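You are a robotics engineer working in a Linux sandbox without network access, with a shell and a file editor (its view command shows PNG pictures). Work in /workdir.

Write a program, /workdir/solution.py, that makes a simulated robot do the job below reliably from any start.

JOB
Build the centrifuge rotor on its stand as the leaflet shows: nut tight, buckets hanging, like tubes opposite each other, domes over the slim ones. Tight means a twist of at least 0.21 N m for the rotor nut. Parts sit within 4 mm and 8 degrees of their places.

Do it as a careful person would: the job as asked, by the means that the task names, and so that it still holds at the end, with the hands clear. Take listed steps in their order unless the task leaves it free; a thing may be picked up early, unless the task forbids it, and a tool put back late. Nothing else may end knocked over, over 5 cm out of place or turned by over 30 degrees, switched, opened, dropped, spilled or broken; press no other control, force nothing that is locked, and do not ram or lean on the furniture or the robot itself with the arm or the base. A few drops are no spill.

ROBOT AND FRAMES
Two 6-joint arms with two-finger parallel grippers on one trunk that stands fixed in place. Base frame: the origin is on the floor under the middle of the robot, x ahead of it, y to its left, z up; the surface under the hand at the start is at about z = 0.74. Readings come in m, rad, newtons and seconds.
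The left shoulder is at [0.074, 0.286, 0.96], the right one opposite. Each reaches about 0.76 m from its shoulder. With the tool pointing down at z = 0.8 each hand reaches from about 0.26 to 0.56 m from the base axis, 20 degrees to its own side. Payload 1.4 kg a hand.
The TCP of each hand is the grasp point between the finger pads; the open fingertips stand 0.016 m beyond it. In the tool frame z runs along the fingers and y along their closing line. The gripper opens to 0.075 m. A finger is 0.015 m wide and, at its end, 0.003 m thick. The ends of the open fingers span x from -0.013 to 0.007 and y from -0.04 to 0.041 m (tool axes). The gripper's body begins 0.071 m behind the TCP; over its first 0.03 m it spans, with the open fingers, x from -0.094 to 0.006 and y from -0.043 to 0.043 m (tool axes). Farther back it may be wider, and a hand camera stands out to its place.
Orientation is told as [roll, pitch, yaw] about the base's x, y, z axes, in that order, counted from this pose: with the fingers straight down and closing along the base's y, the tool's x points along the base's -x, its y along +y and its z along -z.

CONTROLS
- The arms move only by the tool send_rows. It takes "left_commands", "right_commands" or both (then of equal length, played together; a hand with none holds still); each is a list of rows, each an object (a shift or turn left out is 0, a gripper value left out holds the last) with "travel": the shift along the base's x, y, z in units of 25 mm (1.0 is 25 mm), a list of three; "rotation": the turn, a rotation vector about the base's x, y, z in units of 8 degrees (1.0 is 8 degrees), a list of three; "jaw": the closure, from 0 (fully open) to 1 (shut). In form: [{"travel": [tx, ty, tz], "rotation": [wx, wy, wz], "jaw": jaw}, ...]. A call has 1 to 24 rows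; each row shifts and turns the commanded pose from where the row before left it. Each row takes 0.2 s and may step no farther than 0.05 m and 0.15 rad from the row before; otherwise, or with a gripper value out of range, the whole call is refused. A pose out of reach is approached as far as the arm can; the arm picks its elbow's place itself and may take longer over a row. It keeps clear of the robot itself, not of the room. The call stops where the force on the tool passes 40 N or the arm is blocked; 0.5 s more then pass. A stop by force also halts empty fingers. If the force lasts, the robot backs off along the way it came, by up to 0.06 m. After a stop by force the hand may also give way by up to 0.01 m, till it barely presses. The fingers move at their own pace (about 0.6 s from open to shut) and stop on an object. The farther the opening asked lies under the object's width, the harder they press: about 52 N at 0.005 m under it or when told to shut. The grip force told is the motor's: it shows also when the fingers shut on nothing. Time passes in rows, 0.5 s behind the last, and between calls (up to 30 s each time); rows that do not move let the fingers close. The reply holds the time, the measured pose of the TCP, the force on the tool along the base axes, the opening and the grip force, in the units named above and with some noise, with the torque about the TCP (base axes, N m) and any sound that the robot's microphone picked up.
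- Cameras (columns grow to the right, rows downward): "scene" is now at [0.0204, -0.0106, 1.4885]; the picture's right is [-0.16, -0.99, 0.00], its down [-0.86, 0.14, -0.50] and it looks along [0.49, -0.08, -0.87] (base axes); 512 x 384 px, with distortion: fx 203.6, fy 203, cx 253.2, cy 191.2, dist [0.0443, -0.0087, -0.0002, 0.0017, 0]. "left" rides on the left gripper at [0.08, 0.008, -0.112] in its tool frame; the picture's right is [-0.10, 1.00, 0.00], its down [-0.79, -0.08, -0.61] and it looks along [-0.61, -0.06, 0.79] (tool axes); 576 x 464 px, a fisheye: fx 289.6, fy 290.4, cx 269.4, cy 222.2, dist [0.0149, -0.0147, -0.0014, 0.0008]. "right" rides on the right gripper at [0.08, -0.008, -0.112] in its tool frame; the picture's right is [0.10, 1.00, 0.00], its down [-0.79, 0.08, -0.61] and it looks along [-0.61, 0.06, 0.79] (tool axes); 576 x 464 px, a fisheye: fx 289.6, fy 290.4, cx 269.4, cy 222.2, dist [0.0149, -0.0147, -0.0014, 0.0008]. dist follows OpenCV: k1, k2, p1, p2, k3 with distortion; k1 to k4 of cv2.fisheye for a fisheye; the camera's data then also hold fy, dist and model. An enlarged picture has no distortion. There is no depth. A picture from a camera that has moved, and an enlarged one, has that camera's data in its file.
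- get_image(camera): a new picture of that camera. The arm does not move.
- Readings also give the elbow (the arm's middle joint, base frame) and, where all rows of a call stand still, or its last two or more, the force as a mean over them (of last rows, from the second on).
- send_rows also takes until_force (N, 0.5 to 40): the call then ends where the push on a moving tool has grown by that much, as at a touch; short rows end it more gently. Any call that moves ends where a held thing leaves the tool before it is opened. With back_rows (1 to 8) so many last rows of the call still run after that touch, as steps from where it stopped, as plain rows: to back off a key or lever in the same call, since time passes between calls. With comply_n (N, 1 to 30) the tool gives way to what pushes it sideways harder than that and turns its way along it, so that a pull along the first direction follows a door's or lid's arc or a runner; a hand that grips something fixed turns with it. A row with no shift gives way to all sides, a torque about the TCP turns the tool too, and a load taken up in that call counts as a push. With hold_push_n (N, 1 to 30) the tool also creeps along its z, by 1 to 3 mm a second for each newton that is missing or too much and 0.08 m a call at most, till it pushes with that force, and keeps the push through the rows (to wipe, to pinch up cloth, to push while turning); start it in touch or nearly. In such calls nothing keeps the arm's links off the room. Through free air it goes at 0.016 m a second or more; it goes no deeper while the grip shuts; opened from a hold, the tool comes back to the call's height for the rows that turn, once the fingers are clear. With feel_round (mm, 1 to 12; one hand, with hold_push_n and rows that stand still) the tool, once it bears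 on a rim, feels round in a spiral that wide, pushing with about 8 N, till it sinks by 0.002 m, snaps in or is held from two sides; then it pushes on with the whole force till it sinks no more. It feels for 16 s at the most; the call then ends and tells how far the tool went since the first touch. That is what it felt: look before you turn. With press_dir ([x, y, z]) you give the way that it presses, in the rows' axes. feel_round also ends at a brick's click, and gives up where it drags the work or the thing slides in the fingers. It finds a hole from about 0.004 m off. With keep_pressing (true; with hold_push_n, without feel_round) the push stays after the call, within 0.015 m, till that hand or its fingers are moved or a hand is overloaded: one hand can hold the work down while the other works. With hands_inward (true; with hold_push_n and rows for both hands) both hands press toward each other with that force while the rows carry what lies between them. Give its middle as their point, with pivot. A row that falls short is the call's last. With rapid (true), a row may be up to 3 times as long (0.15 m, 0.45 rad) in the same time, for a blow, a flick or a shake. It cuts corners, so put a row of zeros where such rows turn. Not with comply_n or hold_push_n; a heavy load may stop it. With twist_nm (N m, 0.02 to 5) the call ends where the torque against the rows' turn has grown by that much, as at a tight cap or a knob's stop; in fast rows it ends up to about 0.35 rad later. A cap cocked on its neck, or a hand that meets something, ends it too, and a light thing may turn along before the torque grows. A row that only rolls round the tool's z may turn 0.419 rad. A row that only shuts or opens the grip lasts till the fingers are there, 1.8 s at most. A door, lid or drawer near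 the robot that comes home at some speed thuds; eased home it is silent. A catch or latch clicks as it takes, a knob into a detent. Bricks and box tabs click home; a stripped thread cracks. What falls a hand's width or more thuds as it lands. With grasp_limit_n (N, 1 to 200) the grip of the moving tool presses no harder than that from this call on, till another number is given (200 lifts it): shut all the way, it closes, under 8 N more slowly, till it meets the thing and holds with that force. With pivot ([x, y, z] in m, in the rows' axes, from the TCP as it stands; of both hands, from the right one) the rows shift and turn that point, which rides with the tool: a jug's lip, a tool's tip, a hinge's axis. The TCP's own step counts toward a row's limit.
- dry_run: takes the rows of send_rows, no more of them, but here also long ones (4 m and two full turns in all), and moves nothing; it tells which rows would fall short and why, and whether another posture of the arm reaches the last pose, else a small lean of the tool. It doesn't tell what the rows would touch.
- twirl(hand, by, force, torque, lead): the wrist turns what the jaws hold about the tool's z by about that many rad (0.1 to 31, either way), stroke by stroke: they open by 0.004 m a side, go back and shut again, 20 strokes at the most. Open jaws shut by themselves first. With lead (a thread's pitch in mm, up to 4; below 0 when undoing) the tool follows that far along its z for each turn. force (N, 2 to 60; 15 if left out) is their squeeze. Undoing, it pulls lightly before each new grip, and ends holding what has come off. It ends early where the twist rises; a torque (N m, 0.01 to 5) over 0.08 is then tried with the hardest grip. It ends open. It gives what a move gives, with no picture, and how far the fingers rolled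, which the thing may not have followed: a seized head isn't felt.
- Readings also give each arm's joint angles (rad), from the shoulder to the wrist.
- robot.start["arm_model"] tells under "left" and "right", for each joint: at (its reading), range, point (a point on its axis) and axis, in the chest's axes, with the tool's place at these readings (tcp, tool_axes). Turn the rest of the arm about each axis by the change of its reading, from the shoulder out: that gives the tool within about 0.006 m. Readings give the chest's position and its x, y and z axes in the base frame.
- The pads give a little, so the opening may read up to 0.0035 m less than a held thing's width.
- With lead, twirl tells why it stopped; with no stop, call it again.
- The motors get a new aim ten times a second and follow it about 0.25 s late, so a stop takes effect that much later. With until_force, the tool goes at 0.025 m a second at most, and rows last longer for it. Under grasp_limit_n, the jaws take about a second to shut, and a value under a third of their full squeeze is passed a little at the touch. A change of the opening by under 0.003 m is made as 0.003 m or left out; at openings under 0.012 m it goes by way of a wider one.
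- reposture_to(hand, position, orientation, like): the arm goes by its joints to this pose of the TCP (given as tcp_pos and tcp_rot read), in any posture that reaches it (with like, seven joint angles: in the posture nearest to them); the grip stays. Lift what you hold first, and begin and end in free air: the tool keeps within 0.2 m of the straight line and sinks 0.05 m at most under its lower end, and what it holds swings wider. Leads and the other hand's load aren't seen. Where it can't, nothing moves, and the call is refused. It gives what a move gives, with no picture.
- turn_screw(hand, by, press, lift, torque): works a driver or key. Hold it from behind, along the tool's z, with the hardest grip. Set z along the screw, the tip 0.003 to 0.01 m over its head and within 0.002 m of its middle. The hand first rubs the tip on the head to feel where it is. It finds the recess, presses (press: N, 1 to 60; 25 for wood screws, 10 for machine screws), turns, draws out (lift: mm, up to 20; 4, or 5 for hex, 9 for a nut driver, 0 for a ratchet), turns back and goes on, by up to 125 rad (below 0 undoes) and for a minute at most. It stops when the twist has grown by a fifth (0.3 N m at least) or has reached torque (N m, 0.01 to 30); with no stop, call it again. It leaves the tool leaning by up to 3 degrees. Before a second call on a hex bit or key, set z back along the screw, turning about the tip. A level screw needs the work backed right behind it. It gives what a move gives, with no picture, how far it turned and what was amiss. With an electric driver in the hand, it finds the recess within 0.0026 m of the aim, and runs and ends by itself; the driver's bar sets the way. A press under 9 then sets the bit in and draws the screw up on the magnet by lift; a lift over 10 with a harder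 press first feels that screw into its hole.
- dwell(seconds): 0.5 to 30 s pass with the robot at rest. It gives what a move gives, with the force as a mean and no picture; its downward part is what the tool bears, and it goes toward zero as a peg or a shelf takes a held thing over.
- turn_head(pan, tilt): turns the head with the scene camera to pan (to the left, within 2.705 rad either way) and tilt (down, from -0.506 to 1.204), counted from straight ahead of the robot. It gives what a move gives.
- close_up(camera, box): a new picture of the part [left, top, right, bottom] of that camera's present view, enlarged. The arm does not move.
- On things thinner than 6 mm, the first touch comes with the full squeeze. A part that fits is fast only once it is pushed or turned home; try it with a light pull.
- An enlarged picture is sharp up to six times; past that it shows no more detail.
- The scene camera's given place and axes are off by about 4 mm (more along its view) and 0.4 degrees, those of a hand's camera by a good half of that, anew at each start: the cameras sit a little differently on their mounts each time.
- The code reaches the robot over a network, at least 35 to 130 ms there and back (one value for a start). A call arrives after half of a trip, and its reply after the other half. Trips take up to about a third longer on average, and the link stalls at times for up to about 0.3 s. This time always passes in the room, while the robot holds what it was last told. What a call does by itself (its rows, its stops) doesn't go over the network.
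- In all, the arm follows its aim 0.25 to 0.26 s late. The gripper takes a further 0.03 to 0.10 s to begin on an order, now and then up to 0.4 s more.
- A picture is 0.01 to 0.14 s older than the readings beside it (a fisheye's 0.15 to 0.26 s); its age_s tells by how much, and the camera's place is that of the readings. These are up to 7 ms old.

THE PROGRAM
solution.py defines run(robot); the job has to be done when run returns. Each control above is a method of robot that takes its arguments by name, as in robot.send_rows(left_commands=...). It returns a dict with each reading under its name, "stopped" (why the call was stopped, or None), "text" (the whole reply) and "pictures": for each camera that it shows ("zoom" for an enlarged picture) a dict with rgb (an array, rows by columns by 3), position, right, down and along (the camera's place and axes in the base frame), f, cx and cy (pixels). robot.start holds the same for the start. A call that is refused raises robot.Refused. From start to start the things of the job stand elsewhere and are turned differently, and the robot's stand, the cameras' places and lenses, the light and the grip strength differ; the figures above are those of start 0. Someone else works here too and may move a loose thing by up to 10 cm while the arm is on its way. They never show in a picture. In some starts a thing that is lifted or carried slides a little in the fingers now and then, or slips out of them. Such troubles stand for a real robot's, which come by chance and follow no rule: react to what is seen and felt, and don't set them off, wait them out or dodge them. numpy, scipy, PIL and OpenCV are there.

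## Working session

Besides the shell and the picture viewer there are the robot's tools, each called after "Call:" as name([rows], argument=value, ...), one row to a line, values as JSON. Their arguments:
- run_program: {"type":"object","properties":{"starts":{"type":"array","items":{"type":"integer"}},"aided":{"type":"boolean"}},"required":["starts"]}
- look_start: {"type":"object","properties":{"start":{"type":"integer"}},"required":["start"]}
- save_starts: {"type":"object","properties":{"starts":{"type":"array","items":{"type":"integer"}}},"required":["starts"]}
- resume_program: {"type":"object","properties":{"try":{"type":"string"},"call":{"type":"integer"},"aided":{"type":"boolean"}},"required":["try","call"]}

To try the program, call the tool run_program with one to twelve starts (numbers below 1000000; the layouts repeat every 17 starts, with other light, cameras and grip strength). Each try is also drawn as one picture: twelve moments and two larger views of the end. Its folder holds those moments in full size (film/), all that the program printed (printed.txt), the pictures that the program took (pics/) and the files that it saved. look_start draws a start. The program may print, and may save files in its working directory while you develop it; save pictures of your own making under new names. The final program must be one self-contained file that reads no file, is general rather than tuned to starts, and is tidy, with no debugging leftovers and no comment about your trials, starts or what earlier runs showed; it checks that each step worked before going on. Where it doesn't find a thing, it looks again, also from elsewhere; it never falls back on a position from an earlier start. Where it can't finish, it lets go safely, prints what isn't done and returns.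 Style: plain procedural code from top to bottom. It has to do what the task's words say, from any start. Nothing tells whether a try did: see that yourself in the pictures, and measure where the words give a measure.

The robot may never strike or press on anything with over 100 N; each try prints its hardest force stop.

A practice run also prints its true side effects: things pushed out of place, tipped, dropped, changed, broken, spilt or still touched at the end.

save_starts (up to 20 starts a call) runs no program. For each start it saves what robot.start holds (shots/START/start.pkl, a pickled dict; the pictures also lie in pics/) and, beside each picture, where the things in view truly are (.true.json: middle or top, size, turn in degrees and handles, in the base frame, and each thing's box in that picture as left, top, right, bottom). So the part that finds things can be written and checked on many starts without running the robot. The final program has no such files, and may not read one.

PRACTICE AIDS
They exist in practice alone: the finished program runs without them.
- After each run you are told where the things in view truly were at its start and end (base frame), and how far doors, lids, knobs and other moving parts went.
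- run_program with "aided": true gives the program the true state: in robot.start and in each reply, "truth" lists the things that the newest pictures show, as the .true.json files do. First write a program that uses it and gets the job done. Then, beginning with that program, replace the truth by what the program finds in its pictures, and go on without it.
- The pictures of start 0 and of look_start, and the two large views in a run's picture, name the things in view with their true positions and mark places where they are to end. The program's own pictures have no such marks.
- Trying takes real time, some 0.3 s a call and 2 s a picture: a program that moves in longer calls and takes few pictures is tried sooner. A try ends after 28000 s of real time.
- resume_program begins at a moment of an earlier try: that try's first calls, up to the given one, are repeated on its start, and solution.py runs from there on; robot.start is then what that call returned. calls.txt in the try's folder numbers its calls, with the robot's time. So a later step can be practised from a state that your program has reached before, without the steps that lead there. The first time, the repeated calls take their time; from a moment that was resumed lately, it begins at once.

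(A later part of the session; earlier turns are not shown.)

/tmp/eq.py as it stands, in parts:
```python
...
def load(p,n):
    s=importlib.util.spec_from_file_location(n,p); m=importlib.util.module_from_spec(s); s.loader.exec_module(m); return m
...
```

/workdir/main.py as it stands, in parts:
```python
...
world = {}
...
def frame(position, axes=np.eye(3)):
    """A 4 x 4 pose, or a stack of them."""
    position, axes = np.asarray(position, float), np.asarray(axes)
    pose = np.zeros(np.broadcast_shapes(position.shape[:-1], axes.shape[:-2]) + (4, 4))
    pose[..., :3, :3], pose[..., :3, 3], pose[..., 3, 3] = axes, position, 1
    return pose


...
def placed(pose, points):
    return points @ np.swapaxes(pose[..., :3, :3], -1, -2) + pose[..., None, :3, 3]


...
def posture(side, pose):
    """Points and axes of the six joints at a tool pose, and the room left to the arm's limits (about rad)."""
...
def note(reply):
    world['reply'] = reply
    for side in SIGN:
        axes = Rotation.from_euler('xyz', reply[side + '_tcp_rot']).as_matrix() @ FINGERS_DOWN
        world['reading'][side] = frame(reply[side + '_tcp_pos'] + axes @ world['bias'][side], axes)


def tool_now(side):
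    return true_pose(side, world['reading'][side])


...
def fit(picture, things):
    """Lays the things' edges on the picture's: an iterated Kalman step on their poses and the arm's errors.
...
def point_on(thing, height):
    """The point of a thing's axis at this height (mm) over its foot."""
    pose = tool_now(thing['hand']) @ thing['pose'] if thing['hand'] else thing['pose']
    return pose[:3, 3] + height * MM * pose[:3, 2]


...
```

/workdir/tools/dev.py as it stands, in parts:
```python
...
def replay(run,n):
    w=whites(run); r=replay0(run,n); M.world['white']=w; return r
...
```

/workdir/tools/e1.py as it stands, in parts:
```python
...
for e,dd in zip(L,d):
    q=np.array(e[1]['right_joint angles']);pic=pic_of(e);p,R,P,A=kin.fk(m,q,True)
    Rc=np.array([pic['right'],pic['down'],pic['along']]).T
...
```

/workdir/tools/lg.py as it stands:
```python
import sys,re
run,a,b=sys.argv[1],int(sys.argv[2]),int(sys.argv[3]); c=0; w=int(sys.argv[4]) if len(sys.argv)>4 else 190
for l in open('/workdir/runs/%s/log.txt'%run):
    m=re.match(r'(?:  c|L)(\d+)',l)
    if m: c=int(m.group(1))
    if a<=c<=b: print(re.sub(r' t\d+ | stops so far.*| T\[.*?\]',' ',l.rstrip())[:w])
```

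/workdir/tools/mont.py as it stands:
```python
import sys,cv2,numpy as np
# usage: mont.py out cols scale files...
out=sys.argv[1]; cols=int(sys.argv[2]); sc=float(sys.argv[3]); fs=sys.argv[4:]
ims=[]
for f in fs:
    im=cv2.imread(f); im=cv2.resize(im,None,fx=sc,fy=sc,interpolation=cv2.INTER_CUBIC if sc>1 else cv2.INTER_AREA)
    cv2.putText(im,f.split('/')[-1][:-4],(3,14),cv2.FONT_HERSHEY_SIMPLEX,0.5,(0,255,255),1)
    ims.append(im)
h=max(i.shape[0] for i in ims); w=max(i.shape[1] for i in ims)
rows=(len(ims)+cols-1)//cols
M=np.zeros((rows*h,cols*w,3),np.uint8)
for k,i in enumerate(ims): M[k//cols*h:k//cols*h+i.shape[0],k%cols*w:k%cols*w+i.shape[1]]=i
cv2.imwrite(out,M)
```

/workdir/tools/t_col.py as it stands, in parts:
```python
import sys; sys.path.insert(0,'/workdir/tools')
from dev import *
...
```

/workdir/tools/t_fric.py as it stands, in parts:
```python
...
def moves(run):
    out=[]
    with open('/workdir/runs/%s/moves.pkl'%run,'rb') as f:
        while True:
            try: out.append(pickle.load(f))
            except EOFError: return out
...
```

```bash
cd /workdir && python tools/lg.py 031_start210 298 345 260
```

```text
  c298 r n4 d[-1.0 -0.5 -1.8] r[-0.1 -0.2 0.0] -> [309.6 -199.8 771.8] F[-0.4 0.4 1.3]  w57.7
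  c299 r n1 d[0.0 0.0 0.0] r[0.0 0.0 0.0] -> [309.2 -200.1 771.1] F[0.8 1.1 -0.5]  w41.9
== take -> True
  c300 r n4 d[0.0 -0.0 6.0] r[-0.0 0.0 -0.0] -> [305.0 -201.6 773.2] F[0.3 0.4 -0.5]  w41.9
== set_in c300 right yellow adapter score1.00 tilt65 take-180 put-180 seat [426.6 -310.7 739.8] axis [0.0 0.0 1.0]
  c301 r n6 d[0.6 -0.1 61.2] r[-0.0 0.0 -0.0] -> [304.4 -201.3 833.3] F[-0.4 -1.1 -1.9]  w41.9
  c302 r n24 d[106.4 -81.2 71.2] r[-57.8 61.3 81.7] -> [410.2 -281.9 904.1] F[0.9 0.3 -1.7]  w41.9
  c303 r n9 d[23.4 -16.5 -10.7] r[-11.7 12.6 17.0] -> [429.4 -298.5 895.1] F[0.4 0.4 -0.7]  w41.9
  c304 r n4 d[-2.7 -3.2 -10.3] r[-2.3 -0.6 1.0] -> [426.5 -301.9 885.4] F[0.2 0.2 -0.8]  w41.9
L305 r f498 corr[3.8 2.9 -0.3 0.4 -0.1 0.2] bl3:90 wi10:87 ye22:97
     held yellow adapter at [432.3 -307.5 836.2] lean[-0.8 -1.2] yaw-75.0 inhand[2.6 1.3 9.2 -66.1 1.0] ([0.449, -0.297, 0.836], -78.0, 1)
  c306 r n5 d[-5.3 -2.6 -37.1] r[-1.2 0.8 -0.3] -> [432.5 -299.1 870.0] F[-2.0 -0.2 3.5]  w41.9  the right forearm leant on something, up to 14 N
  c307 r n5 d[0.5 -0.1 42.9] r[-0.0 0.0 0.0] -> [425.0 -302.4 884.9] F[2.0 1.3 -2.3]  w41.9  the right forearm leant on something, up to 12 N
  c308 r n4 d[7.8 3.8 27.5] r[2.0 -3.9 0.0] -> [429.8 -300.3 912.3] F[0.0 -0.3 -0.7]  w41.9
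  c309 r n5 d[-4.7 -1.3 -13.7] r[-1.2 3.0 0.1] -> [427.0 -300.7 904.4] F[1.1 0.4 -0.5]  w41.9
  c310 r n4 d[-1.8 -0.7 -9.8] r[-0.4 1.1 -0.1] -> [425.2 -301.6 895.7] F[0.5 0.4 -0.1]  w41.9
L311 r f481 corr[1.8 -0.7 0.9 -0.0 -0.0 -0.1] bl3:90 wi10:75 sl12:80 ye22:97
     held yellow adapter at [428.0 -311.9 847.9] lean[0.0 0.2] yaw-75.3 inhand[2.6 1.4 9.2 -66.1 1.0] ([0.445, -0.302, 0.848], -79.0, 1)
  c312 r n6 d[-2.2 1.0 -48.9] r[0.2 -0.0 -0.0] -> [433.2 -299.2 870.9] F[-1.4 -1.8 2.8]  w41.9  the right forearm leant on something, up to 14 N
  c313 r n5 d[0.5 -0.1 42.0] r[-0.0 0.0 0.0] -> [425.9 -301.8 883.4] F[0.9 1.0 -1.2]  w41.9  the right forearm leant on something, up to 13 N
  c314 r n5 d[7.6 3.1 29.0] r[1.7 -3.4 -0.0] -> [430.4 -299.9 912.9] F[-0.3 0.3 -1.4]  w41.9
  c315 r n5 d[-5.2 -1.8 -14.4] r[-1.2 2.5 0.2] -> [427.2 -300.6 904.6] F[1.0 0.6 -0.1]  w41.9
  c316 r n4 d[-1.9 -0.8 -9.8] r[-0.6 1.1 -0.2] -> [424.7 -301.6 893.0] F[-0.7 -0.1 -0.3]  w41.9
L317 r f486 corr[1.6 0.4 0.8 -0.0 -0.0 -0.0] bl3:88 wi10:87 sl12:82 ye22:97
     held yellow adapter at [427.1 -310.8 845.1] lean[0.4 0.2] yaw-75.3 inhand[2.6 1.4 9.2 -66.1 1.0] ([0.444, -0.301, 0.845], -79.0, 1)
  c318 r n6 d[-1.4 -0.1 -46.2] r[0.2 -0.4 0.0] -> [432.8 -298.6 871.6] F[-0.8 -1.0 2.5]  w41.9  the right forearm leant on something, up to 15 N
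  c319 r n5 d[0.4 -0.1 40.9] r[-0.0 0.0 0.0] -> [426.5 -301.7 882.7] F[1.8 1.1 -1.9]  w41.9  the right forearm leant on something, up to 12 N
  c320 r n5 d[6.5 3.5 29.3] r[1.6 -3.3 0.1] -> [428.2 -299.7 911.8] F[0.5 -0.3 -1.8]  w41.9
  c321 r n5 d[-2.9 -1.8 -13.6] r[-1.3 2.2 -0.0] -> [427.2 -299.6 903.7] F[0.2 0.2 -0.3]  w41.9
  c322 r n4 d[-1.7 -1.8 -10.0] r[-0.6 0.9 0.3] -> [424.6 -301.7 893.9] F[-0.6 0.1 -0.6]  w41.9
L323 r f486 corr[1.4 0.9 0.5 -0.0 -0.1 0.0] bl3:91 wi10:87 sl12:76 ye22:96
     held yellow adapter at [427.4 -310.1 845.6] lean[-0.3 -0.2] yaw-75.1 inhand[2.5 1.3 9.2 -66.1 1.0] ([0.444, -0.3, 0.845], -79.0, 1)
  c324 r n6 d[-1.1 -0.4 -46.5] r[-0.3 0.3 -0.2] -> [432.7 -298.6 871.2] F[-1.6 -2.4 3.0]  w41.9  the right forearm leant on something, up to 14 N
  c325 r n5 d[0.5 -0.1 41.5] r[-0.0 0.0 0.0] -> [426.4 -301.2 882.7] F[0.3 0.5 -1.6]  w41.9  the right forearm leant on something, up to 14 N
  c326 r n5 d[6.5 3.0 29.6] r[1.7 -3.3 -0.2] -> [429.5 -299.8 913.0] F[0.2 -0.2 -0.3]  w41.9
  c327 r n24 d[-106.6 83.4 -66.2] r[61.2 -60.5 -79.5] -> [329.2 -215.8 852.8] F[2.0 1.2 -1.0]  w41.9
  c328 r n9 d[-20.7 15.9 -12.1] r[12.4 -12.1 -16.3] -> [307.1 -200.2 840.6] F[1.1 1.4 -1.4]  w41.9
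  c329 r n4 d[1.5 1.1 -13.3] r[0.6 -2.2 0.8] -> [309.0 -198.7 828.8] F[-1.0 0.4 -1.1]  w41.9
L330 r f604 corr[-0.0 1.1 0.1 0.1 0.0 0.0] do8:77 bu16:83 ye22:95
     held yellow adapter at [354.8 -214.5 819.5] lean[-53.1 21.5] yaw157.1 inhand[2.5 1.4 9.2 -66.0 0.9] ([0.365, -0.211, 0.818], 72.0, 90)
  c331 r n6 d[-0.7 -1.6 -45.5] r[-0.5 0.2 0.1] -> [307.5 -199.7 784.0] F[-0.1 -0.3 0.0]  w41.9
  c332 r n4 d[1.1 0.5 -0.7] r[-0.1 0.2 -0.2] -> [306.8 -200.2 781.3] F[-1.0 -1.0 -0.4]  w41.9
  c333 r n4 d[1.8 1.1 2.0] r[0.1 -0.3 -0.2] -> [309.6 -198.7 783.8] F[-0.2 0.8 -0.9]  w41.9
  c334 r n4 d[-0.9 -0.6 -0.5] r[0.1 -0.0 -0.0] -> [309.7 -199.1 783.7] F[0.7 0.2 -0.5]  w41.9
L335 r f692 corr[0.7 0.9 -0.1 0.1 0.0 0.0] do8:93 ye22:97
     held yellow adapter at [356.2 -215.3 774.0] lean[-53.1 21.4] yaw157.7 inhand[2.5 1.3 9.3 -65.9 0.8] ([0.366, -0.211, 0.773], 74.0, 90)
  c336 r n4 d[-1.7 -1.0 -3.2] r[-0.1 -0.2 0.1] -> [308.1 -199.4 780.8] F[0.8 0.0 -1.7]  w41.9
L337 r f693 corr[0.8 0.9 0.3 0.1 0.0 -0.0] do8:90 ye22:96
     held yellow adapter at [354.7 -215.6 771.5] lean[-53.2 21.4] yaw157.6 inhand[2.5 1.3 9.3 -65.8 0.8] ([0.365, -0.212, 0.771], 73.0, 90)
  c338 r n5 d[-0.3 -0.5 -8.2] r[-0.2 -0.0 0.0] -> [307.8 -199.3 773.9] F[-0.7 1.4 0.4]  w41.9
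  c339 r n4 d[-0.0 0.0 -2.5] r[0.0 -0.0 -0.0] -> [308.3 -199.4 771.4] F[-0.3 0.2 0.1]  w41.9
  c340 r n1 d[0.0 0.0 0.0] r[0.0 0.0 0.0] -> [309.7 -199.0 771.5] F[-0.4 0.4 0.1]  w58.0
  c341 r n5 d[0.4 -0.0 40.0] r[-0.0 0.0 -0.0] -> [309.1 -199.3 808.3] F[-0.4 -0.2 -1.0]  w58.0
L342 r f593 corr[0.2 -1.1 -0.0 0.1 0.0 0.0] do8:80 ye22:90
  c343 r n5 d[0.3 -0.0 30.0] r[-0.0 0.0 -0.0] -> [308.7 -200.8 838.5] F[0.7 -0.7 -1.4]  w58.0
L344 r f630 corr[0.3 0.6 0.0 0.0 0.0 0.0] do8:84 bu16:61 do21:100 ye22:97
== set_in -> False
   OFF yellow adapter [138.1 22.6 89.6] match 0.9754098360655737
   yellow adapter est [355.9 -212.4 762.5] lean[-53.2 21.2] yaw 157.9 | ([0.366, -0.207, 0.761], -107.0, 90, [0.738, 0.785])
   stand          est [507.8 -44.3 804.0] lean[0.1 0.0] yaw 58.4 | ([0.502, -0.03, 0.804], -117.0, 0, [0.74, 0.869])
  c345 r n4 d[0.3 -0.0 25.0] r[-0.0 0.0 -0.0] -> [308.9 -200.4 863.4] F[-0.3 -0.6 -0.2]  w58.0
```

```bash
cd /workdir && grep -l "leant" runs/*/log.txt | while read f; do echo $f $(grep -c leant $f) $(grep -o "the [a-z]* [a-z ]* leant on [a-z ]*" $f | sort | uniq -c | tr '\n' ';'); done; cat > /tmp/t1.py <<'EOF'
import sys; sys.path.insert(0,'/workdir/tools')
from dev import *
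pic,truth=replay('031_start210',311); M.fit(pic,M.world['things'])
f=open('/workdir/runs/031_start210/moves.pkl','rb')
while 1:
    n,h,k,r,kind=pickle.load(f)
    if n==312: break
M.note(r); T=M.world['reading']['right']; print(T); P=M.posture('right',T); print(np.array(P[0])*1e3,P[2]); print(r['right_elbow'],r['right_joint angles'] if 'right_joint angles' in r else r.keys())
for t in M.world['things'][2:]: print(t['kind'],M.point_on(t,1000*t['height'])*1e3)
print(M.placed(M.tool_now('right'),np.array([[-94,0,-210],[6,0,-210],[-44,0,-166.]])*1e-3)*1e3)
EOF
python /tmp/t1.py; ls runs/031_start210/film
```

```text
runs/026_start11/log.txt 1 1 the right forearm leant on something;
runs/031_start210/log.txt 24 24 the right forearm leant on something;
[[ 0.05 -0.96  0.29  0.45]
 [-0.43 -0.28 -0.86 -0.3 ]
 [ 0.9  -0.08 -0.43  0.87]
 [ 0.    0.    0.    1.  ]]
[[  60.   -300.    960.  ]
 [  77.98 -291.24  960.  ]
 [ 250.48 -207.23 1141.33]
 [ 416.96 -126.16  969.96]
 [ 399.09 -134.86  898.68]
 [ 399.09 -134.86  898.68]] 0.38867498973148495
[0.25, -0.207, 1.141] [0.454, 0.813, 0.0, 1.745, 0.855, 2.683, -1.183]
stand [508.19 -43.59 868.54]
blue adapter [ 378.77 -477.07  833.43]
blue adapter [547.31  19.38 868.7 ]
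yellow adapter [570.36 -83.13 869.02]
dome [ 315.76 -282.12  800.35]
nut [506.95 -44.62 881.25]
wide tube [ 555.5  -355.37  860.64]
wide tube [ 555.21 -240.25  860.81]
slim tube [ 554.68 -298.08  860.81]
yoke [506.52 -44.38 854.87]
slim tube [ 555.97 -413.53  861.18]
bucket [442.39  -5.17 857.7 ]
bucket [ 464.16 -108.75  858.34]
bucket [546.79  18.64 857.6 ]
bucket [568.5  -84.08 856.98]
dome [297.3  -99.14 800.72]
yellow adapter [ 434.12 -308.68  869.29]
[[ 373.3   -77.05  871.76]
 [ 379.63 -118.05  962.75]
 [ 387.71 -136.04  899.13]]
00_0s.png
01_54s.png
02_107s.png
03_158s.png
04_250s.png
05_393s.png
06_605s.png
07_788s.png
08_971s.png
09_1136s.png
10_1402s.png
11_1653s.png
```

```bash
cd /workdir && python tools/lg.py 031_start208 225 395 230 | grep -v "^  c.* n4 d" | head -120
```

```text
  c225 l n5 d[1.2 -0.9 -21.1] r[0.2 0.3 0.2] -> [498.4 -27.6 948.3] F[1.8 -1.1 -0.7]  w49.2  
L227 l f468 corr[0.3 0.2 0.4 -0.2 -0.0 -0.1] st2:81 nu9:93 wi10:92 yo13:66 bu14:73 bu16:85 bu35:72
     held bucket at [505.5 -31.7 894.8] lean[0.0 0.1] yaw61.1 inhand[-3.4 -0.6 11.9 32.0 -0.3] ([0.509, -0.025, 0.895], -117.0, 0)
  c228 l n5 d[-0.4 0.3 -8.0] r[-0.0 -0.0 0.7] -> [497.6 -25.9 939.1] F[0.6 -0.9 -1.1]  w49.2  
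  c230 l n7 d[0.1 -0.5 -24.0] r[-0.0 0.0 -0.0] -> [497.1 -25.1 906.8] F[1.0 -1.2 -1.8]  w49.2  
  c231 l n7 d[0.1 -0.4 -24.1] r[-0.0 0.0 -0.0] -> [496.7 -24.6 887.0] F[0.0 -0.5 -0.6]  w49.2  
  c232 l n5 d[0.0 -0.2 -9.4] r[-0.0 0.0 -0.0] -> [496.6 -25.6 880.3] F[0.9 0.4 -0.8]  w49.2  
  c234 l n5 d[0.0 -0.1 -8.1] r[-0.0 0.0 -0.0] -> [496.0 -25.2 869.2] F[-0.1 -0.2 -0.5]  w49.2  
L236 l f529 corr[0.1 -0.3 1.1 -0.1 -0.0 -0.1] st2:65 nu9:86 yo13:66 bu14:33 bu16:81 bu35:65
     held bucket at [504.9 -30.2 815.8] lean[-0.5 0.3] yaw62.3 inhand[-3.6 -0.6 12.4 32.2 -0.4] ([0.509, -0.023, 0.816], -117.0, 1)
  c237 l n1 d[0.0 0.0 0.0] r[0.0 0.0 0.0] -> [498.0 -26.3 869.2] F[-0.4 0.1 -0.4]  w65.3  
  c238 l n6 d[-0.2 0.7 40.2] r[0.0 -0.0 -0.0] -> [500.3 -28.3 906.0] F[0.1 0.3 -1.1]  w65.3  
L239 l f515 corr[0.5 -0.2 -0.5 -0.0 -0.1 -0.3] st2:73 nu9:92 yo13:75 bu14:58 bu16:82 bu35:65
== set_in -> True
   OFF bucket [0.3 -0.0 0.2] match 0.8282828282828283
   bucket         est [504.9 -30.4 813.5] lean[0.2 -0.0] yaw 62.1 | ([0.508, -0.023, 0.814], -117.0, 0, [0.77, 0.858])
   yoke           est [469.4 -96.6 840.0] lean[-0.0 -0.0] yaw 61.7 | ([0.474, -0.09, 0.84], -117.0, 0, [0.825, 0.855])
  c241 l n24 d[-243.9 526.6 80.7] r[13.5 27.0 27.5] -> [260.8 448.7 1024.2] F[0.1 0.1 -0.5]  w74.9  
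  c242 r n21 d[350.0 422.1 -123.6] r[26.3 -44.0 54.2] -> [616.0 -32.7 903.0] F[-0.9 0.2 -0.4]  w74.9  
L243 r f570 corr[0.1 1.7 1.2 0.1 0.1 -0.1] fi1:86 bu35:82
== take c243 left bucket score0.19 tilt66 take160 put-180 LYING seat [485.7 92.4 764.9] axis [0.3 1.0 0.0]
  c244 r n21 d[-352.0 -420.4 120.4] r[-26.0 44.4 -53.8] -> [259.9 -445.0 1017.0] F[-0.2 2.4 -0.7]  w74.9  
  c245 l n24 d[390.8 -433.2 -150.8] r[6.5 -31.2 -109.9] -> [645.4 58.6 862.5] F[-5.7 1.5 -0.8]  w65.0  
  c246 l n3 d[0.0 0.0 0.0] r[0.0 0.0 0.0] -> [636.9 62.9 846.2] F[3.3 -1.2 -0.2]  w65.0 stopped in row 3 (left hand): the arm was blocked; the commanded pose is now the measured one 
L247 l f289 corr[-2.2 0.2 -4.4 0.2 0.8 0.1] st2:11 bu14:35 bu36:13
L248 l f652 corr[0.3 -0.2 0.4 -0.0 -0.1 -0.0] bu36:15
L249 l f289 corr[0.0 -0.0 -0.2 -0.0 -0.0 -0.0] st2:6 bu14:13
L250 l f450 corr[0.0 -0.0 0.1 -0.0 -0.0 0.0] st2:3 bu14:20
L251 l f289 corr[0.0 -0.1 0.3 -0.0 -0.0 0.0] st2:9 bu14:7 bu37:81
== take -> False
  c252 l n24 d[-384.6 427.4 161.8] r[-4.7 28.9 109.2] -> [271.7 447.4 1047.8] F[0.8 0.5 -0.6]  w74.9  
  c253 l n3 d[0.0 0.0 0.0] r[0.0 0.0 0.0] -> [271.7 447.6 1048.6] F[1.0 -0.1 1.0]  w74.9  
  c254 r n22 d[371.6 410.6 -121.5] r[25.1 -44.6 52.9] -> [635.5 -38.9 901.7] F[-1.6 -0.8 -0.3]  w74.9  
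L255 r f564 corr[-0.1 0.3 0.2 0.0 0.0 0.1] fi1:88 bu37:17
  c256 r n21 d[-371.2 -413.2 122.7] r[-25.3 44.5 -52.8] -> [259.9 -446.8 1017.9] F[0.3 0.8 -0.8]  w74.9  
  c257 l n10 d[49.3 -192.9 -5.1] r[-9.2 -7.7 0.2] -> [305.0 280.6 1039.1] F[0.1 -0.4 1.0]  w74.9  
L258 l f847 corr[1.4 0.2 0.3 -0.1 0.1 -0.1] st2:84 bl4:94 ye5:93 nu9:95 wi10:83 sl12:86 yo13:80 bu14:74 bu16:69 bu18:82 bu38:16
L259 l f289 corr[-0.2 0.4 0.3 0.0 -0.0 0.1] fi0:93 st2:75 bl4:87 ye5:96 nu9:65 wi10:72 sl12:52 yo13:48 bu14:67 bu16:77 bu18:67
L260 l f306 corr[-0.0 -0.0 -0.1 -0.0 0.0 -0.0]
L261 l f504 corr[-0.0 -0.0 0.0 -0.0 0.0 -0.0]
L262 l f677 corr[-0.0 -0.0 -0.0 0.0 0.0 -0.0]
L263 l f469 corr[0.1 0.2 0.1 -0.0 0.0 -0.1] st2:91 bl4:89 ye5:93 do8:87 yo13:69 bu18:86
L264 l f289 corr[-0.1 0.3 0.3 0.0 -0.0 0.0] fi0:93 st2:79 bl4:89 ye5:96 nu9:63 wi10:74 sl12:52 yo13:48 bu14:72 bu16:76 bu18:64
  c265 l n10 d[-58.5 195.0 -22.1] r[5.7 8.0 0.3] -> [261.0 448.9 1019.5] F[0.1 -0.1 -0.7]  w74.9  
  c266 r n10 d[47.5 166.0 21.1] r[-0.7 -5.8 -0.2] -> [309.4 -280.3 1041.3] F[0.2 -0.1 0.0]  w74.9  
L267 r f991 corr[-1.7 0.2 -1.5 0.1 0.1 -0.5] st2:87 bl4:95 nu9:90 yo13:85 bu16:75 bu18:83 bu39:5
L268 r f289 corr[0.6 0.1 1.1 -0.0 -0.0 0.1] fi1:92 st2:82 bl3:87 bl4:88 ye5:91 ye6:94 do7:69 do8:62 nu9:73 wi10:77 sl11:76 sl12:73 yo13:55 bu14:54 bu16:69 bu18:73
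L269 r f529 corr[-0.1 0.0 -0.2 -0.0 -0.0 -0.0] st2:90 bl4:93 do8:90 yo13:75 bu18:76
L270 r f1089 corr[0.1 -0.3 -0.2 -0.0 0.0 -0.0] fi1:97 ye5:100 ye6:94 sl11:88 sl12:88 wi15:60
L271 r f1238 corr[0.3 -0.1 -0.3 -0.0 0.0 0.0] fi1:100 ye5:97 ye6:98 wi10:76 sl12:78 wi15:55
L272 r f617 corr[0.1 0.3 -0.1 0.1 -0.0 -0.0] st2:92 bl4:95 do8:83 yo13:77 bu18:73
L273 r f289 corr[0.1 0.2 0.5 0.0 -0.1 0.0] fi1:92 st2:78 bl3:86 bl4:87 ye5:90 ye6:93 do7:65 do8:62 nu9:76 wi10:78 sl11:77 sl12:76 yo13:54 bu14:50 wi15:83 bu16:71 bu18:75
  c274 r n10 d[-46.5 -168.8 -18.2] r[-0.2 5.5 0.2] -> [260.9 -448.5 1020.4] F[-0.3 0.4 -0.8]  w74.9  
  c275 l n17 d[75.3 -376.4 7.2] r[-9.1 -10.3 -29.4] -> [330.2 121.9 1019.9] F[-1.1 1.0 -1.2]  w74.9  
L276 l f1252 corr[0.4 -0.5 0.7 -0.2 -0.0 -0.2] fi0:96 st2:88 bl4:97 ye5:62 yo13:87 bu14:16 bu16:86 bu18:77 bu40:16
L277 l f289 corr[0.1 0.2 0.4 0.0 -0.0 0.0] fi0:90 st2:79 bl3:88 bl4:87 ye5:92 ye6:81 do7:70 do8:62 nu9:86 yo13:46 bu14:69 bu16:76 bu18:65
L278 l f1213 corr[0.1 -0.4 -0.4 -0.0 0.0 -0.0] fi0:97 yo13:73 bu16:83
L279 l f289 corr[0.1 0.3 0.3 -0.0 -0.0 0.0] fi0:89 st2:76 bl3:86 bl4:88 ye5:92 ye6:82 do7:73 do8:63 nu9:90 yo13:45 bu14:66 bu16:75 bu18:72 bu41:29
  c280 l n17 d[-77.3 376.0 -7.8] r[9.0 10.2 29.6] -> [260.9 446.6 1020.6] F[-0.1 -0.7 -0.7]  w74.9  
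  c281 r n21 d[351.2 422.1 -125.1] r[26.8 -43.6 54.9] -> [615.1 -33.4 901.5] F[-2.5 -0.2 1.4]  w74.9  
L282 r f567 corr[0.6 0.0 1.7 0.2 -0.1 0.3] fi1:82 bu41:78
== take c282 left bucket score0.23 tilt66 take160 put-180 LYING seat [485.1 92.3 764.9] axis [0.3 1.0 0.0]
  c283 r n21 d[-352.6 -417.9 122.2] r[-26.2 44.6 -54.2] -> [261.7 -445.0 1018.9] F[1.0 0.1 0.0]  w74.9  
  c284 l n24 d[390.8 -430.2 -144.5] r[6.0 -31.4 -110.0] -> [643.8 59.1 862.2] F[-5.5 2.7 -1.0]  w64.7  
  c285 l n3 d[0.0 0.0 0.0] r[0.0 0.0 0.0] -> [633.2 64.3 847.6] F[-3.3 0.0 -2.1]  w64.7 stopped in row 3 (left hand): the arm was blocked; the commanded pose is now the measured one 
L286 l f289 corr[2.3 -1.8 5.5 -0.3 -0.7 0.1] st2:13 bu14:19 bu42:18
L287 l f656 corr[-0.0 0.0 -0.2 0.0 0.0 -0.0] bu42:18
L288 l f289 corr[-1.0 0.2 -1.3 0.1 0.2 -0.0] st2:22 bu14:21
L289 l f443 corr[-0.0 -0.0 -0.0 0.0 0.0 0.0] st2:2 bu14:30
L290 l f289 corr[0.0 -0.1 0.1 -0.0 -0.0 -0.0] st2:22 bu14:22 bu43:80
== take -> False
  c291 l n24 d[-384.3 428.0 151.4] r[-5.0 29.5 109.1] -> [268.6 448.4 1034.2] F[2.0 1.0 1.0]  w74.6  
  c292 l n3 d[0.0 0.0 0.0] r[0.0 0.0 0.0] -> [268.9 448.7 1034.7] F[1.0 0.7 1.1]  w74.6  
  c293 r n22 d[370.3 410.3 -124.3] r[25.0 -44.3 52.6] -> [634.3 -38.7 903.2] F[-1.8 -0.8 0.0]  w74.9  
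L294 r f566 corr[-0.2 0.5 0.4 -0.0 0.1 0.0] fi1:87 bu43:14
  c295 r n21 d[-371.0 -413.3 122.1] r[-25.3 44.7 -52.8] -> [261.4 -445.2 1015.2] F[-0.6 0.3 -0.4]  w74.9  
  c296 l n10 d[52.3 -194.4 8.6] r[-7.8 -8.1 0.0] -> [307.3 279.2 1038.5] F[0.2 0.9 0.7]  w74.6  
L297 l f831 corr[1.0 -0.3 -0.2 -0.0 0.1 -0.2] st2:86 bl4:94 ye5:62 nu9:90 wi10:80 sl12:91 yo13:88 bu14:78 bu16:69 bu18:81 bu44:15
L298 l f289 corr[-0.2 0.3 0.4 -0.0 -0.0 0.0] fi0:91 st2:70 bl4:90 ye5:100 nu9:67 wi10:75 sl12:47 yo13:48 bu14:68 bu16:71 bu18:59
L299 l f669 corr[-0.0 -0.0 0.0 -0.0 -0.0 -0.0]
L300 l f502 corr[-0.0 -0.0 -0.1 -0.0 0.0 -0.0]
L301 l f306 corr[-0.0 -0.0 0.0 -0.0 -0.0 -0.0]
L302 l f481 corr[0.2 0.3 0.0 -0.0 0.0 -0.1] st2:91 bl4:94 ye5:95 yo13:72 bu18:90
L303 l f289 corr[-0.1 0.3 0.3 0.0 -0.0 0.0] fi0:91 st2:72 bl4:87 ye5:100 nu9:68 wi10:76 sl12:47 yo13:49 bu14:67 bu16:74 bu18:60
  c304 l n10 d[-60.0 197.5 -20.9] r[5.4 7.9 0.2] -> [261.4 451.8 1022.2] F[-0.6 -0.4 0.5]  w74.6  
  c305 r n10 d[46.8 164.6 23.5] r[-1.0 -6.3 -0.3] -> [308.0 -282.3 1041.1] F[-0.7 0.4 -0.2]  w74.9  
L306 r f993 corr[-1.5 -0.1 -2.1 -0.0 0.1 -0.4] st2:96 bl4:95 nu9:91 yo13:88 bu16:75 bu18:82 bu45:6
L307 r f289 corr[0.1 0.2 0.9 0.0 -0.1 0.0] fi1:89 st2:84 bl3:85 bl4:89 ye5:95 ye6:94 do7:63 do8:64 nu9:76 wi10:80 sl11:76 sl12:76 yo13:55 bu14:44 bu16:72 bu18:74
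L308 r f530 corr[0.1 -0.1 -0.3 0.0 0.0 0.0] st2:90 bl4:93 do8:86 yo13:75 bu18:76
L309 r f1253 corr[0.2 -0.5 -0.3 -0.0 0.0 -0.0] fi1:94 ye5:97 ye6:92 wi10:79 sl12:77
L310 r f1101 corr[0.1 0.0 -0.0 0.0 -0.0 0.0] fi1:95 ye6:95 sl11:90
L311 r f971 corr[0.1 0.1 -0.1 -0.0 -0.0 0.0] fi1:93 ye5:95 ye6:91 wi10:80 sl11:90 sl12:82
L312 r f289 corr[0.1 0.3 0.5 0.1 -0.0 0.0] fi1:89 st2:82 bl3:85 bl4:89 ye5:94 ye6:92 do7:69 do8:65 nu9:77 wi10:83 sl11:77 sl12:76 yo13:56 bu14:47 bu16:73 bu18:74
  c313 r n10 d[-45.4 -166.6 -17.4] r[-0.1 5.5 0.1] -> [261.3 -449.3 1021.4] F[-1.0 0.9 -0.5]  w74.9  
  c314 l n17 d[75.0 -379.5 4.8] r[-8.7 -9.9 -29.0] -> [328.9 120.0 1019.0] F[-0.3 0.3 -0.6]  w74.6  
L315 l f1249 corr[-0.4 -1.0 0.3 -0.2 0.0 -0.1] fi0:87 st2:80 bl4:97 ye5:55 nu9:94 yo13:83 bu16:89 bu18:77 bu46:13
L316 l f289 corr[-0.1 0.3 0.5 0.0 -0.1 0.0] fi0:88 st2:75 bl3:86 bl4:86 ye5:93 ye6:83 do7:71 do8:62 nu9:80 yo13:50 bu14:71 bu16:68 bu18:72
L317 l f1222 corr[0.0 -0.3 -0.2 -0.0 0.0 -0.0] fi0:92 yo13:72 bu16:87
L318 l f289 corr[0.1 0.2 0.3 0.0 -0.0 0.0] fi0:89 st2:79 bl3:86 bl4:87 ye5:92 ye6:84 do7:69 do8:62 nu9:81 yo13:47 bu14:71 bu16:70 bu18:70 bu47:35
  c319 l n17 d[-74.4 378.7 -6.7] r[9.0 10.0 29.4] -> [261.3 449.6 1018.9] F[-1.1 -1.0 0.0]  w74.6  
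  c320 r n22 d[351.3 421.8 -127.1] r[26.2 -43.7 54.3] -> [616.2 -31.5 902.2] F[-2.2 -0.5 -0.7]  w74.9  
L321 r f565 corr[0.9 0.4 0.9 -0.1 -0.0 0.2] fi1:82 bu47:78
== take c321 left bucket score0.23 tilt66 take160 put-180 LYING seat [485.1 92.3 764.9] axis [0.3 1.0 0.0]
  c322 r n21 d[-354.3 -419.8 122.8] r[-25.6 44.4 -53.5] -> [261.3 -446.5 1017.4] F[-0.5 -0.2 0.0]  w74.9  
  c323 l n24 d[390.2 -433.7 -143.3] r[5.7 -31.0 -109.9] -> [647.6 57.5 876.9] F[-6.2 2.2 -0.2]  w65.0 stopped in row 24 (left hand): the arm was blocked; the commanded pose is now the measured one 
L324 l f289 corr[-1.7 0.0 -4.6 0.2 0.5 0.3] st2:3 bl4:0 yo13:9 bu14:12 bu16:4 bu48:8
L325 l f650 corr[-3.1 1.3 -5.2 0.4 1.1 0.0] bu48:3
L326 l f289 corr[-0.2 0.1 -0.2 0.0 0.0 0.0] st2:14 bl4:29 yo13:10 bu14:17 bu16:11
L327 l f495 corr[-12.3 4.9 -20.8 1.3 3.3 0.0]
L328 l f475 corr[0.1 -0.1 0.1 -0.0 -0.0 0.0]
L329 l f700 corr[-0.0 0.0 -0.2 0.0 0.0 -0.0] bu14:10
L330 l f404 corr[-0.2 0.0 -0.2 0.0 0.0 -0.0] st2:8 bu14:15
L331 l f289 corr[-0.1 0.0 -0.3 0.0 0.0 -0.0] st2:8 bu14:7 bu49:70
== take -> False
  c332 l n15 d[24.5 -13.0 12.4] r[-45.0 12.2 44.5] -> [676.3 36.3 864.3] F[1.3 -1.6 0.2]  w74.9  
L333 l f375 corr[2.0 3.6 4.2 -0.2 -0.1 -0.1] fi0:95 wi10:0 sl12:0 yo13:7 bu14:5 wi15:0 bu49:6
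  c334 l n18 d[-359.4 250.8 143.2] r[11.6 44.5 48.1] -> [310.2 277.8 1030.5] F[0.8 -0.8 0.7]  w74.9  
L335 l f819 corr[0.2 2.3 2.2 -0.2 -0.0 -0.5] st2:81 bl4:95 ye5:56 nu9:89 wi10:89 sl12:92 yo13:88 bu14:59 bu16:75 bu18:83 bu50:8
L336 l f289 corr[-0.1 0.3 0.2 0.0 -0.0 0.0] fi0:94 st2:71 bl4:87 ye5:100 nu9:63 wi10:73 sl12:49 yo13:45 bu14:71 bu16:74 bu18:65
L337 l f298 corr[-0.0 0.1 -0.0 -0.0 0.0 0.0]
```

```bash
cd /workdir && cat > tools/mv.py <<'EOF'
import sys; sys.path.insert(0,'/workdir/tools')
from dev import *
run=sys.argv[1]; want=list(map(int,sys.argv[2:])); f=open('/workdir/runs/%s/moves.pkl'%run,'rb')
while 1:
    try: n,h,k,r,kind=pickle.load(f)
    except EOFError: break
    if n in want:
        ax=M.Rotation.from_euler('xyz',r[h+'_tcp_rot']).as_matrix()@M.FINGERS_DOWN; T=M.frame(r[h+'_tcp_pos'],ax); P=M.posture(h,T)
        print(n,h,'tcp',T[:3,3]*1e3,'x',T[:3,0],'z',T[:3,2],'room %.2f'%P[2]); print('  elbow,knuckle,wrist',*(np.array(P[0][2:5])*1e3).round()); print('  true elbow',r[h+'_elbow'],r[h+'_joint angles'],r['stopped'])
EOF
python tools/mv.py 031_start208 245 246 284 285 323; ls runs/031_start208/film; python tools/mont.py view/a.png 2 0.8 runs/031_start208/ov/0247.jpg runs/031_start208/ov/0243.jpg runs/031_start208/film/07*.png runs/031_start208/film/11*.png
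```

```text
245 left tcp [643.9  47.9 888.1] x [ 0.49  0.81 -0.33] z [ 0.31 -0.52 -0.8 ] room 0.00
  elbow,knuckle,wrist [ 302.  205. 1070.] [ 535.  113. 1099.] [ 571.   99. 1035.]
  true elbow [0.3021, 0.204, 1.0691] [0.375, 1.143, 0.0, 0.55, 0.906, 1.194, -1.534] None
246 left tcp [636.   51.8 869.8] x [ 0.47  0.81 -0.34] z [ 0.28 -0.5  -0.82] room 0.02
  elbow,knuckle,wrist [ 302.  205. 1070.] [ 536.  112. 1086.] [ 569.   99. 1021.]
  true elbow [0.3022, 0.2051, 1.0701] [0.375, 1.143, 0.0, 0.604, 0.899, 1.197, -1.532] stopped in row 3 (left hand): the arm was blocked; the commanded pose is now the measured one
284 left tcp [641.4  48.3 888.2] x [ 0.49  0.81 -0.33] z [ 0.31 -0.52 -0.8 ] room 0.01
  elbow,knuckle,wrist [ 300.  205. 1075.] [ 533.  113. 1099.] [ 569.   99. 1036.]
  true elbow [0.3001, 0.205, 1.0749] [0.377, 1.121, 0.0, 0.593, 0.887, 1.194, -1.536] None
285 left tcp [631.5  53.2 871.2] x [ 0.47  0.81 -0.34] z [ 0.27 -0.5  -0.82] room 0.03
  elbow,knuckle,wrist [ 300.  206. 1075.] [ 534.  113. 1089.] [ 566.  101. 1023.]
  true elbow [0.3001, 0.2061, 1.0741] [0.375, 1.124, 0.0, 0.63, 0.904, 1.194, -1.534] stopped in row 3 (left hand): the arm was blocked; the commanded pose is now the measured one
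323 left tcp [645.6  47.  904. ] x [ 0.5   0.8  -0.33] z [ 0.34 -0.53 -0.78] room 0.01
  elbow,knuckle,wrist [ 297.  206. 1080.] [ 530.  114. 1110.] [ 568.   99. 1048.]
  true elbow [0.297, 0.2058, 1.0801] [0.377, 1.098, 0.0, 0.593, 0.873, 1.199, -1.529] stopped in row 24 (left hand): the arm was blocked; the commanded pose is now the measured one
00_0s.png
01_27s.png
02_63s.png
03_90s.png
04_124s.png
05_179s.png
06_226s.png
07_318s.png
08_403s.png
09_502s.png
10_695s.png
11_751s.png
```

View /workdir/view/a.png

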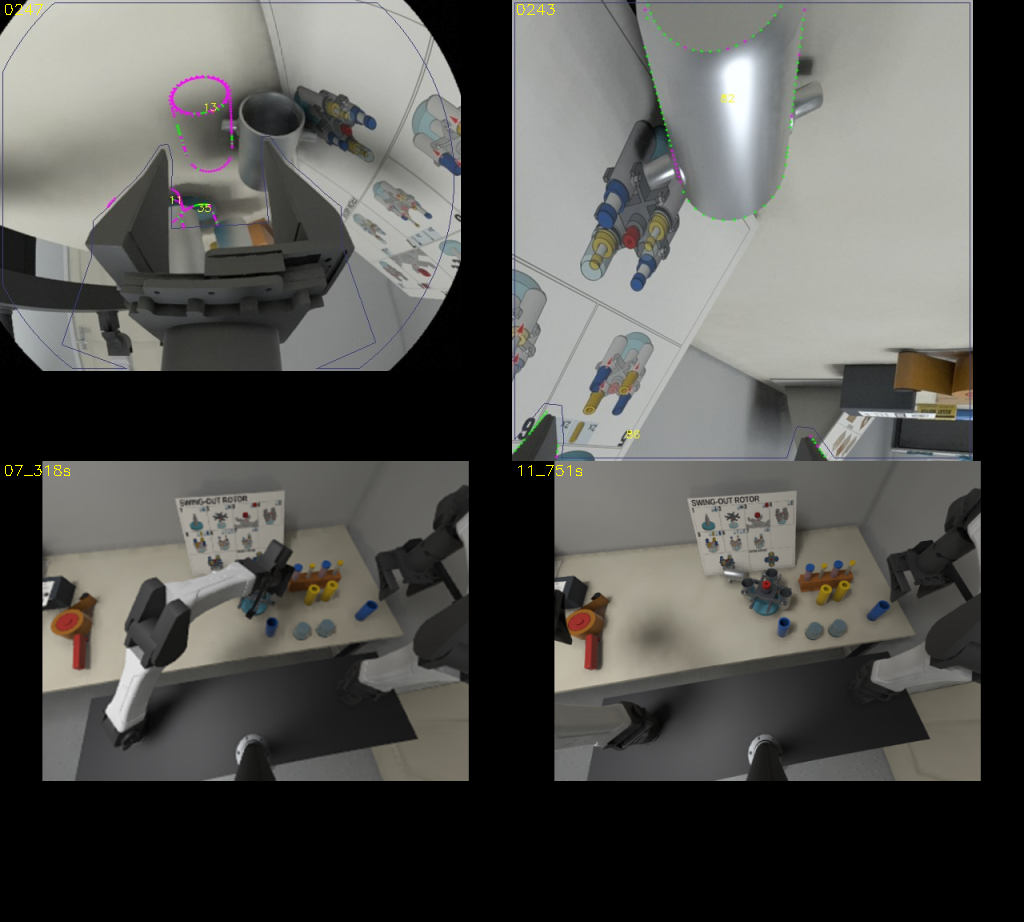

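```bash
cd /workdir && python tools/lg.py 031_start208 25 45 220 | grep -v "^ *held"| head -40; echo; python tools/lg.py 031_start201 72 86 220; echo; python tools/lg.py 031_start204 438 448 220
```

```text
  c25 l n4 d[0.7 -0.1 -1.7] r[-0.2 0.1 0.4] -> [383.2 125.6 778.8] F[-1.0 0.2 1.1]  w57.1
  c26 l n4 d[1.6 -1.0 1.3] r[-0.4 -0.2 0.3] -> [383.2 125.2 778.4] F[-0.2 -0.2 0.3]  w57.1
  c27 l n4 d[1.6 -0.6 1.8] r[-0.3 -0.3 0.2] -> [384.8 123.5 779.6] F[-0.7 0.7 0.6]  w57.1
  c28 l n1 d[0.0 0.0 0.0] r[0.0 0.0 0.0] -> [385.5 123.7 779.9] F[-0.3 0.6 -0.2]  w40.9
== take -> True
== set_in c28 left yoke score1.34 tilt31 take-25 put-45 seat [470.5 -96.5 824.7] axis [0.0 0.0 1.0]
  c29 l n4 d[0.0 0.2 22.3] r[0.0 0.0 -0.0] -> [369.8 133.7 786.4] F[0.3 -0.5 -4.7]  w40.9
  c30 l n4 d[14.8 -9.4 18.2] r[-2.3 -3.7 -0.1] -> [384.7 125.0 799.3] F[-0.2 0.1 -5.0]  w40.9
  c31 l n19 d[73.7 -221.6 134.2] r[0.3 -0.8 -19.3] -> [474.1 -92.7 926.4] F[-1.6 1.5 -5.2]  w40.9
  c32 l n4 d[-9.2 1.3 -1.8] r[0.7 -0.5 -0.1] -> [463.9 -90.6 917.8] F[1.4 -1.4 -3.4]  w40.9
  c33 l n4 d[1.1 -0.0 7.8] r[-1.0 -1.2 0.3] -> [465.2 -91.4 926.5] F[1.0 -1.5 -4.2]  w40.9
L34 l f323 corr[-2.6 0.4 -7.8 0.3 0.4 -0.0] st2:86 bl3:91 ye5:84 ye6:89 nu9:69 sl11:56 yo13:81 bu14:86 wi15:72
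  c35 l n4 d[3.8 -0.3 -3.0] r[1.1 0.9 1.0] -> [466.8 -91.9 923.1] F[-1.1 0.4 -4.2]  w40.9
  c36 l n4 d[-0.4 0.5 -7.4] r[0.7 1.1 -0.0] -> [466.5 -90.5 916.8] F[-0.9 0.8 -5.3]  w40.9
L37 l f318 corr[-0.7 -0.7 0.6 -0.0 0.0 -0.1] st2:86 bl4:100 ye5:86 ye6:91 nu9:79 sl11:60 sl12:61 yo13:81 bu14:81 wi15:77
  c38 l n5 d[0.2 0.1 -8.0] r[-0.0 0.2 -0.2] -> [465.6 -90.8 907.6] F[-0.1 -0.1 -4.1]  w40.9
  c39 l n4 d[0.1 -0.1 -8.0] r[-0.0 0.0 -0.0] -> [464.6 -90.4 898.1] F[0.5 -0.4 -3.4]  w40.9
  c40 l n6 d[0.1 -0.4 -21.3] r[-0.0 0.0 -0.0] -> [465.0 -91.2 876.6] F[1.4 -2.5 -4.1]  w40.9
  c41 l n5 d[0.1 -0.1 -8.0] r[-0.0 0.0 -0.0] -> [464.8 -91.2 870.2] F[-0.2 -0.7 -4.2]  w40.9
  c42 l n4 d[0.0 -0.1 -4.5] r[-0.0 0.0 -0.0] -> [464.8 -91.2 867.3] F[1.9 -1.3 -4.0]  w40.9
  c43 l n4 d[0.0 -0.0 -1.6] r[-0.0 0.0 -0.0] -> [464.9 -91.0 865.5] F[1.7 -0.8 -4.3]  w40.9
L44 l f289 corr[0.4 -0.3 0.5 0.0 0.0 -0.0] st2:83 bl3:87 bl4:100 ye5:83 ye6:86 nu9:64 yo13:81 bu14:88
  c45 l n1 d[0.0 0.0 0.0] r[0.0 0.0 0.0] -> [466.9 -93.8 866.8] F[0.4 -0.3 0.7]  w56.8 stopped in row 1 (left hand): the arm was blocked; the commanded pose is now the measured one 

L72 r f482 corr[0.3 0.2 0.1 0.0 0.1 -0.0] bl3:100 ye5:97 sl10:76 ye11:85
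     held yellow adapter at [473.9 -434.2 787.7] lean[-0.1 0.0] yaw-35.2 inhand[-4.6 -0.4 5.2 23.5 -0.1] ([0.492, -0.424, 0.788], -112.0, 0)
  c73 r n1 d[0.0 0.0 0.0] r[0.0 0.0 0.0] -> [469.1 -432.4 838.3] F[1.1 0.2 0.3]  w58.0
  c74 r n5 d[0.1 -0.0 40.0] r[0.0 0.0 -0.0] -> [470.2 -432.1 873.5] F[-0.7 -0.4 -0.1]  w58.0
L75 r f522 corr[0.9 0.0 0.1 0.0 0.0 0.0] bl3:100 ye5:97 sl10:71 ye11:94 wi14:89 sl15:94
== set_in -> True
   OFF yellow adapter [0.8 1.3 0.3] match 0.9421487603305785
   yellow adapter est [474.0 -433.9 788.5] lean[0.3 0.0] yaw -35.2 | ([0.492, -0.424, 0.787], -112.0, 0, [0.74, 0.835])
   stand          est [489.4 -55.1 804.4] lean[0.0 0.1] yaw 11.4 | ([0.49, -0.045, 0.804], -76.0, 0, [0.74, 0.869])
== take c75 left yoke score1.33 tilt31 take-45 put-30 seat [489.4 -55.1 824.9] axis [0.0 0.0 1.0]
  c76 r n4 d[0.0 -0.0 10.0] r[0.0 0.0 -0.0] -> [470.0 -432.0 882.7] F[-0.2 0.1 -0.1]  w58.0
  c77 r n11 d[-207.1 -24.4 135.8] r[1.4 13.9 19.5] -> [262.3 -451.0 1023.0] F[0.9 0.0 1.0]  w75.0
  c78 l n16 d[144.5 -288.4 -178.0] r[-10.0 -22.4 -45.1] -> [394.3 174.4 841.3] F[-1.0 2.0 0.1]  w57.0
L79 l f289 corr[5.0 -2.5 -1.5 -0.1 0.4 0.1] st2:90 bl3:82 bl4:68 ye5:68 do6:76 do7:62 yo12:87 bu13:66 bu16:82 bu18:73
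  c80 l n6 d[-4.6 6.4 -43.4] r[0.1 -0.4 -0.5] -> [396.4 176.7 797.7] F[0.6 -0.5 0.4]  w57.0
L81 l f309 corr[-1.6 -1.5 0.0 0.0 0.0 -0.1] st2:86 bl3:85 bl4:75 ye5:4 do6:76 do7:71 yo12:9 bu13:55 bu18:62
  c82 l n6 d[0.1 -0.2 48.8] r[0.0 0.0 -0.0] -> [391.0 176.8 842.2] F[1.1 -0.4 -0.6]  w57.0
== take -> False
  c83 l n4 d[0.0 -0.1 11.7] r[0.0 0.0 -0.0] -> [393.1 175.6 853.8] F[0.0 -0.5 -1.0]  w57.0
  c84 l n12 d[-80.8 104.4 182.3] r[4.5 16.4 45.4] -> [309.7 279.1 1040.3] F[-0.4 -0.1 -0.1]  w75.0
L85 l f783 corr[0.3 -1.2 -0.2 -0.1 -0.1 0.0] st2:94 bl4:88 wi9:83 yo19:7
L86 l f289 corr[-0.1 1.0 -0.3 -0.0 -0.1 0.0] fi0:91 st2:76 bl4:87 do6:85 do7:100 wi9:67 sl10:55 bu13:83 wi14:54 bu16:87 bu17:80 bu18:85
== take c86 left yoke score1.33 tilt31 take15 put-60 seat [488.9 -54.2 824.9] axis [0.0 0.0 1.0]

L438 r f448 corr[0.3 -1.0 -0.1 -0.0 -0.0 0.0] wi11:82 sl12:68
  c439 r n4 d[-0.5 2.0 -0.7] r[-0.1 -0.1 0.2] -> [551.1 -204.1 862.5] F[0.0 0.5 0.7]  w50.2
  c440 r n1 d[0.0 0.0 0.0] r[0.0 0.0 0.0] -> [551.3 -204.2 861.4] F[-0.7 0.1 0.6]  w33.9
== take -> True
== set_in c440 right wide tube score1.25 tilt48 take10 put30 seat [559.1 -9.2 780.3] axis [0.0 0.0 1.0]
  c441 r n8 d[-0.3 -0.3 139.6] r[-0.0 0.0 -0.0] -> [550.1 -204.2 982.3] F[-0.3 0.3 0.5]  w0.0 stopped in row 5 (right hand): the held thing left the tool; the commanded pose is now the measured one stopped in row 5 (righ
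  c442 r n1 d[0.0 0.0 0.0] r[0.0 0.0 0.0] -> [550.2 -204.6 982.4] F[-1.0 -0.7 -0.3]  w49.3
== set_in -> False
   OFF wide tube [192.4 84.9 1.2] match None
   wide tube      est [560.3 -201.8 923.8] lean[-42.8 0.3] yaw -11.0 | ([0.57, -0.194, 0.803], -90.0, 0, [0.744, 0.862])
   blue adapter   est [559.0 -9.0 821.6] lean[0.1 -0.2] yaw 60.1 | ([0.558, -0.003, 0.822], -64.0, 0, [0.775, 0.87])
  c443 r n12 d[-235.0 -85.7 53.2] r[-4.3 33.1 -9.9] -> [311.9 -276.1 1039.9] F[1.2 -0.5 0.3]  w75.1
L444 r f1411 corr[0.6 1.0 -0.6 -0.1 0.1 0.0] bl3:96 ye6:94 nu9:90 yo14:81 bu15:89 bu16:72 bu17:80 wi25:7
L445 r f925 corr[0.1 0.1 -0.2 -0.0 0.0 0.0] st2:70 bl3:95 ye5:96 ye6:91 nu9:93 yo14:79 bu15:87 bu16:66 bu17:88 bu18:80 bl23:92 do24:87 wi26:14
L446 r f289 corr[0.2 0.4 0.4 0.0 -0.0 0.0] fi1:95 st2:59 bl3:77 ye5:85 ye6:97 do8:66 nu9:85 wi10:85 sl12:68 yo14:54 bu15:63 bu16:52 bu17:77 bu18:74 bl23:90 do24:80
L447 r f1443 corr[-0.0 -0.2 -0.1 -0.0 0.0 -0.0] fi1:96 sl12:78
L448 r f289 corr[0.0 0.2 0.1 0.0 -0.0 0.0] fi1:95 st2:59 bl3:78 ye5:85 ye6:94 do8:58 nu9:82 wi10:85 sl12:69 yo14:54 bu15:65 bu16:58 bu17:76 bu18:74 bl23:88 do24:82 wi27:76
== take c448 right wide tube score1.25 tilt48 take10 put30 seat [558.8 -10.1 780.4] axis [0.0 0.0 1.0]
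```

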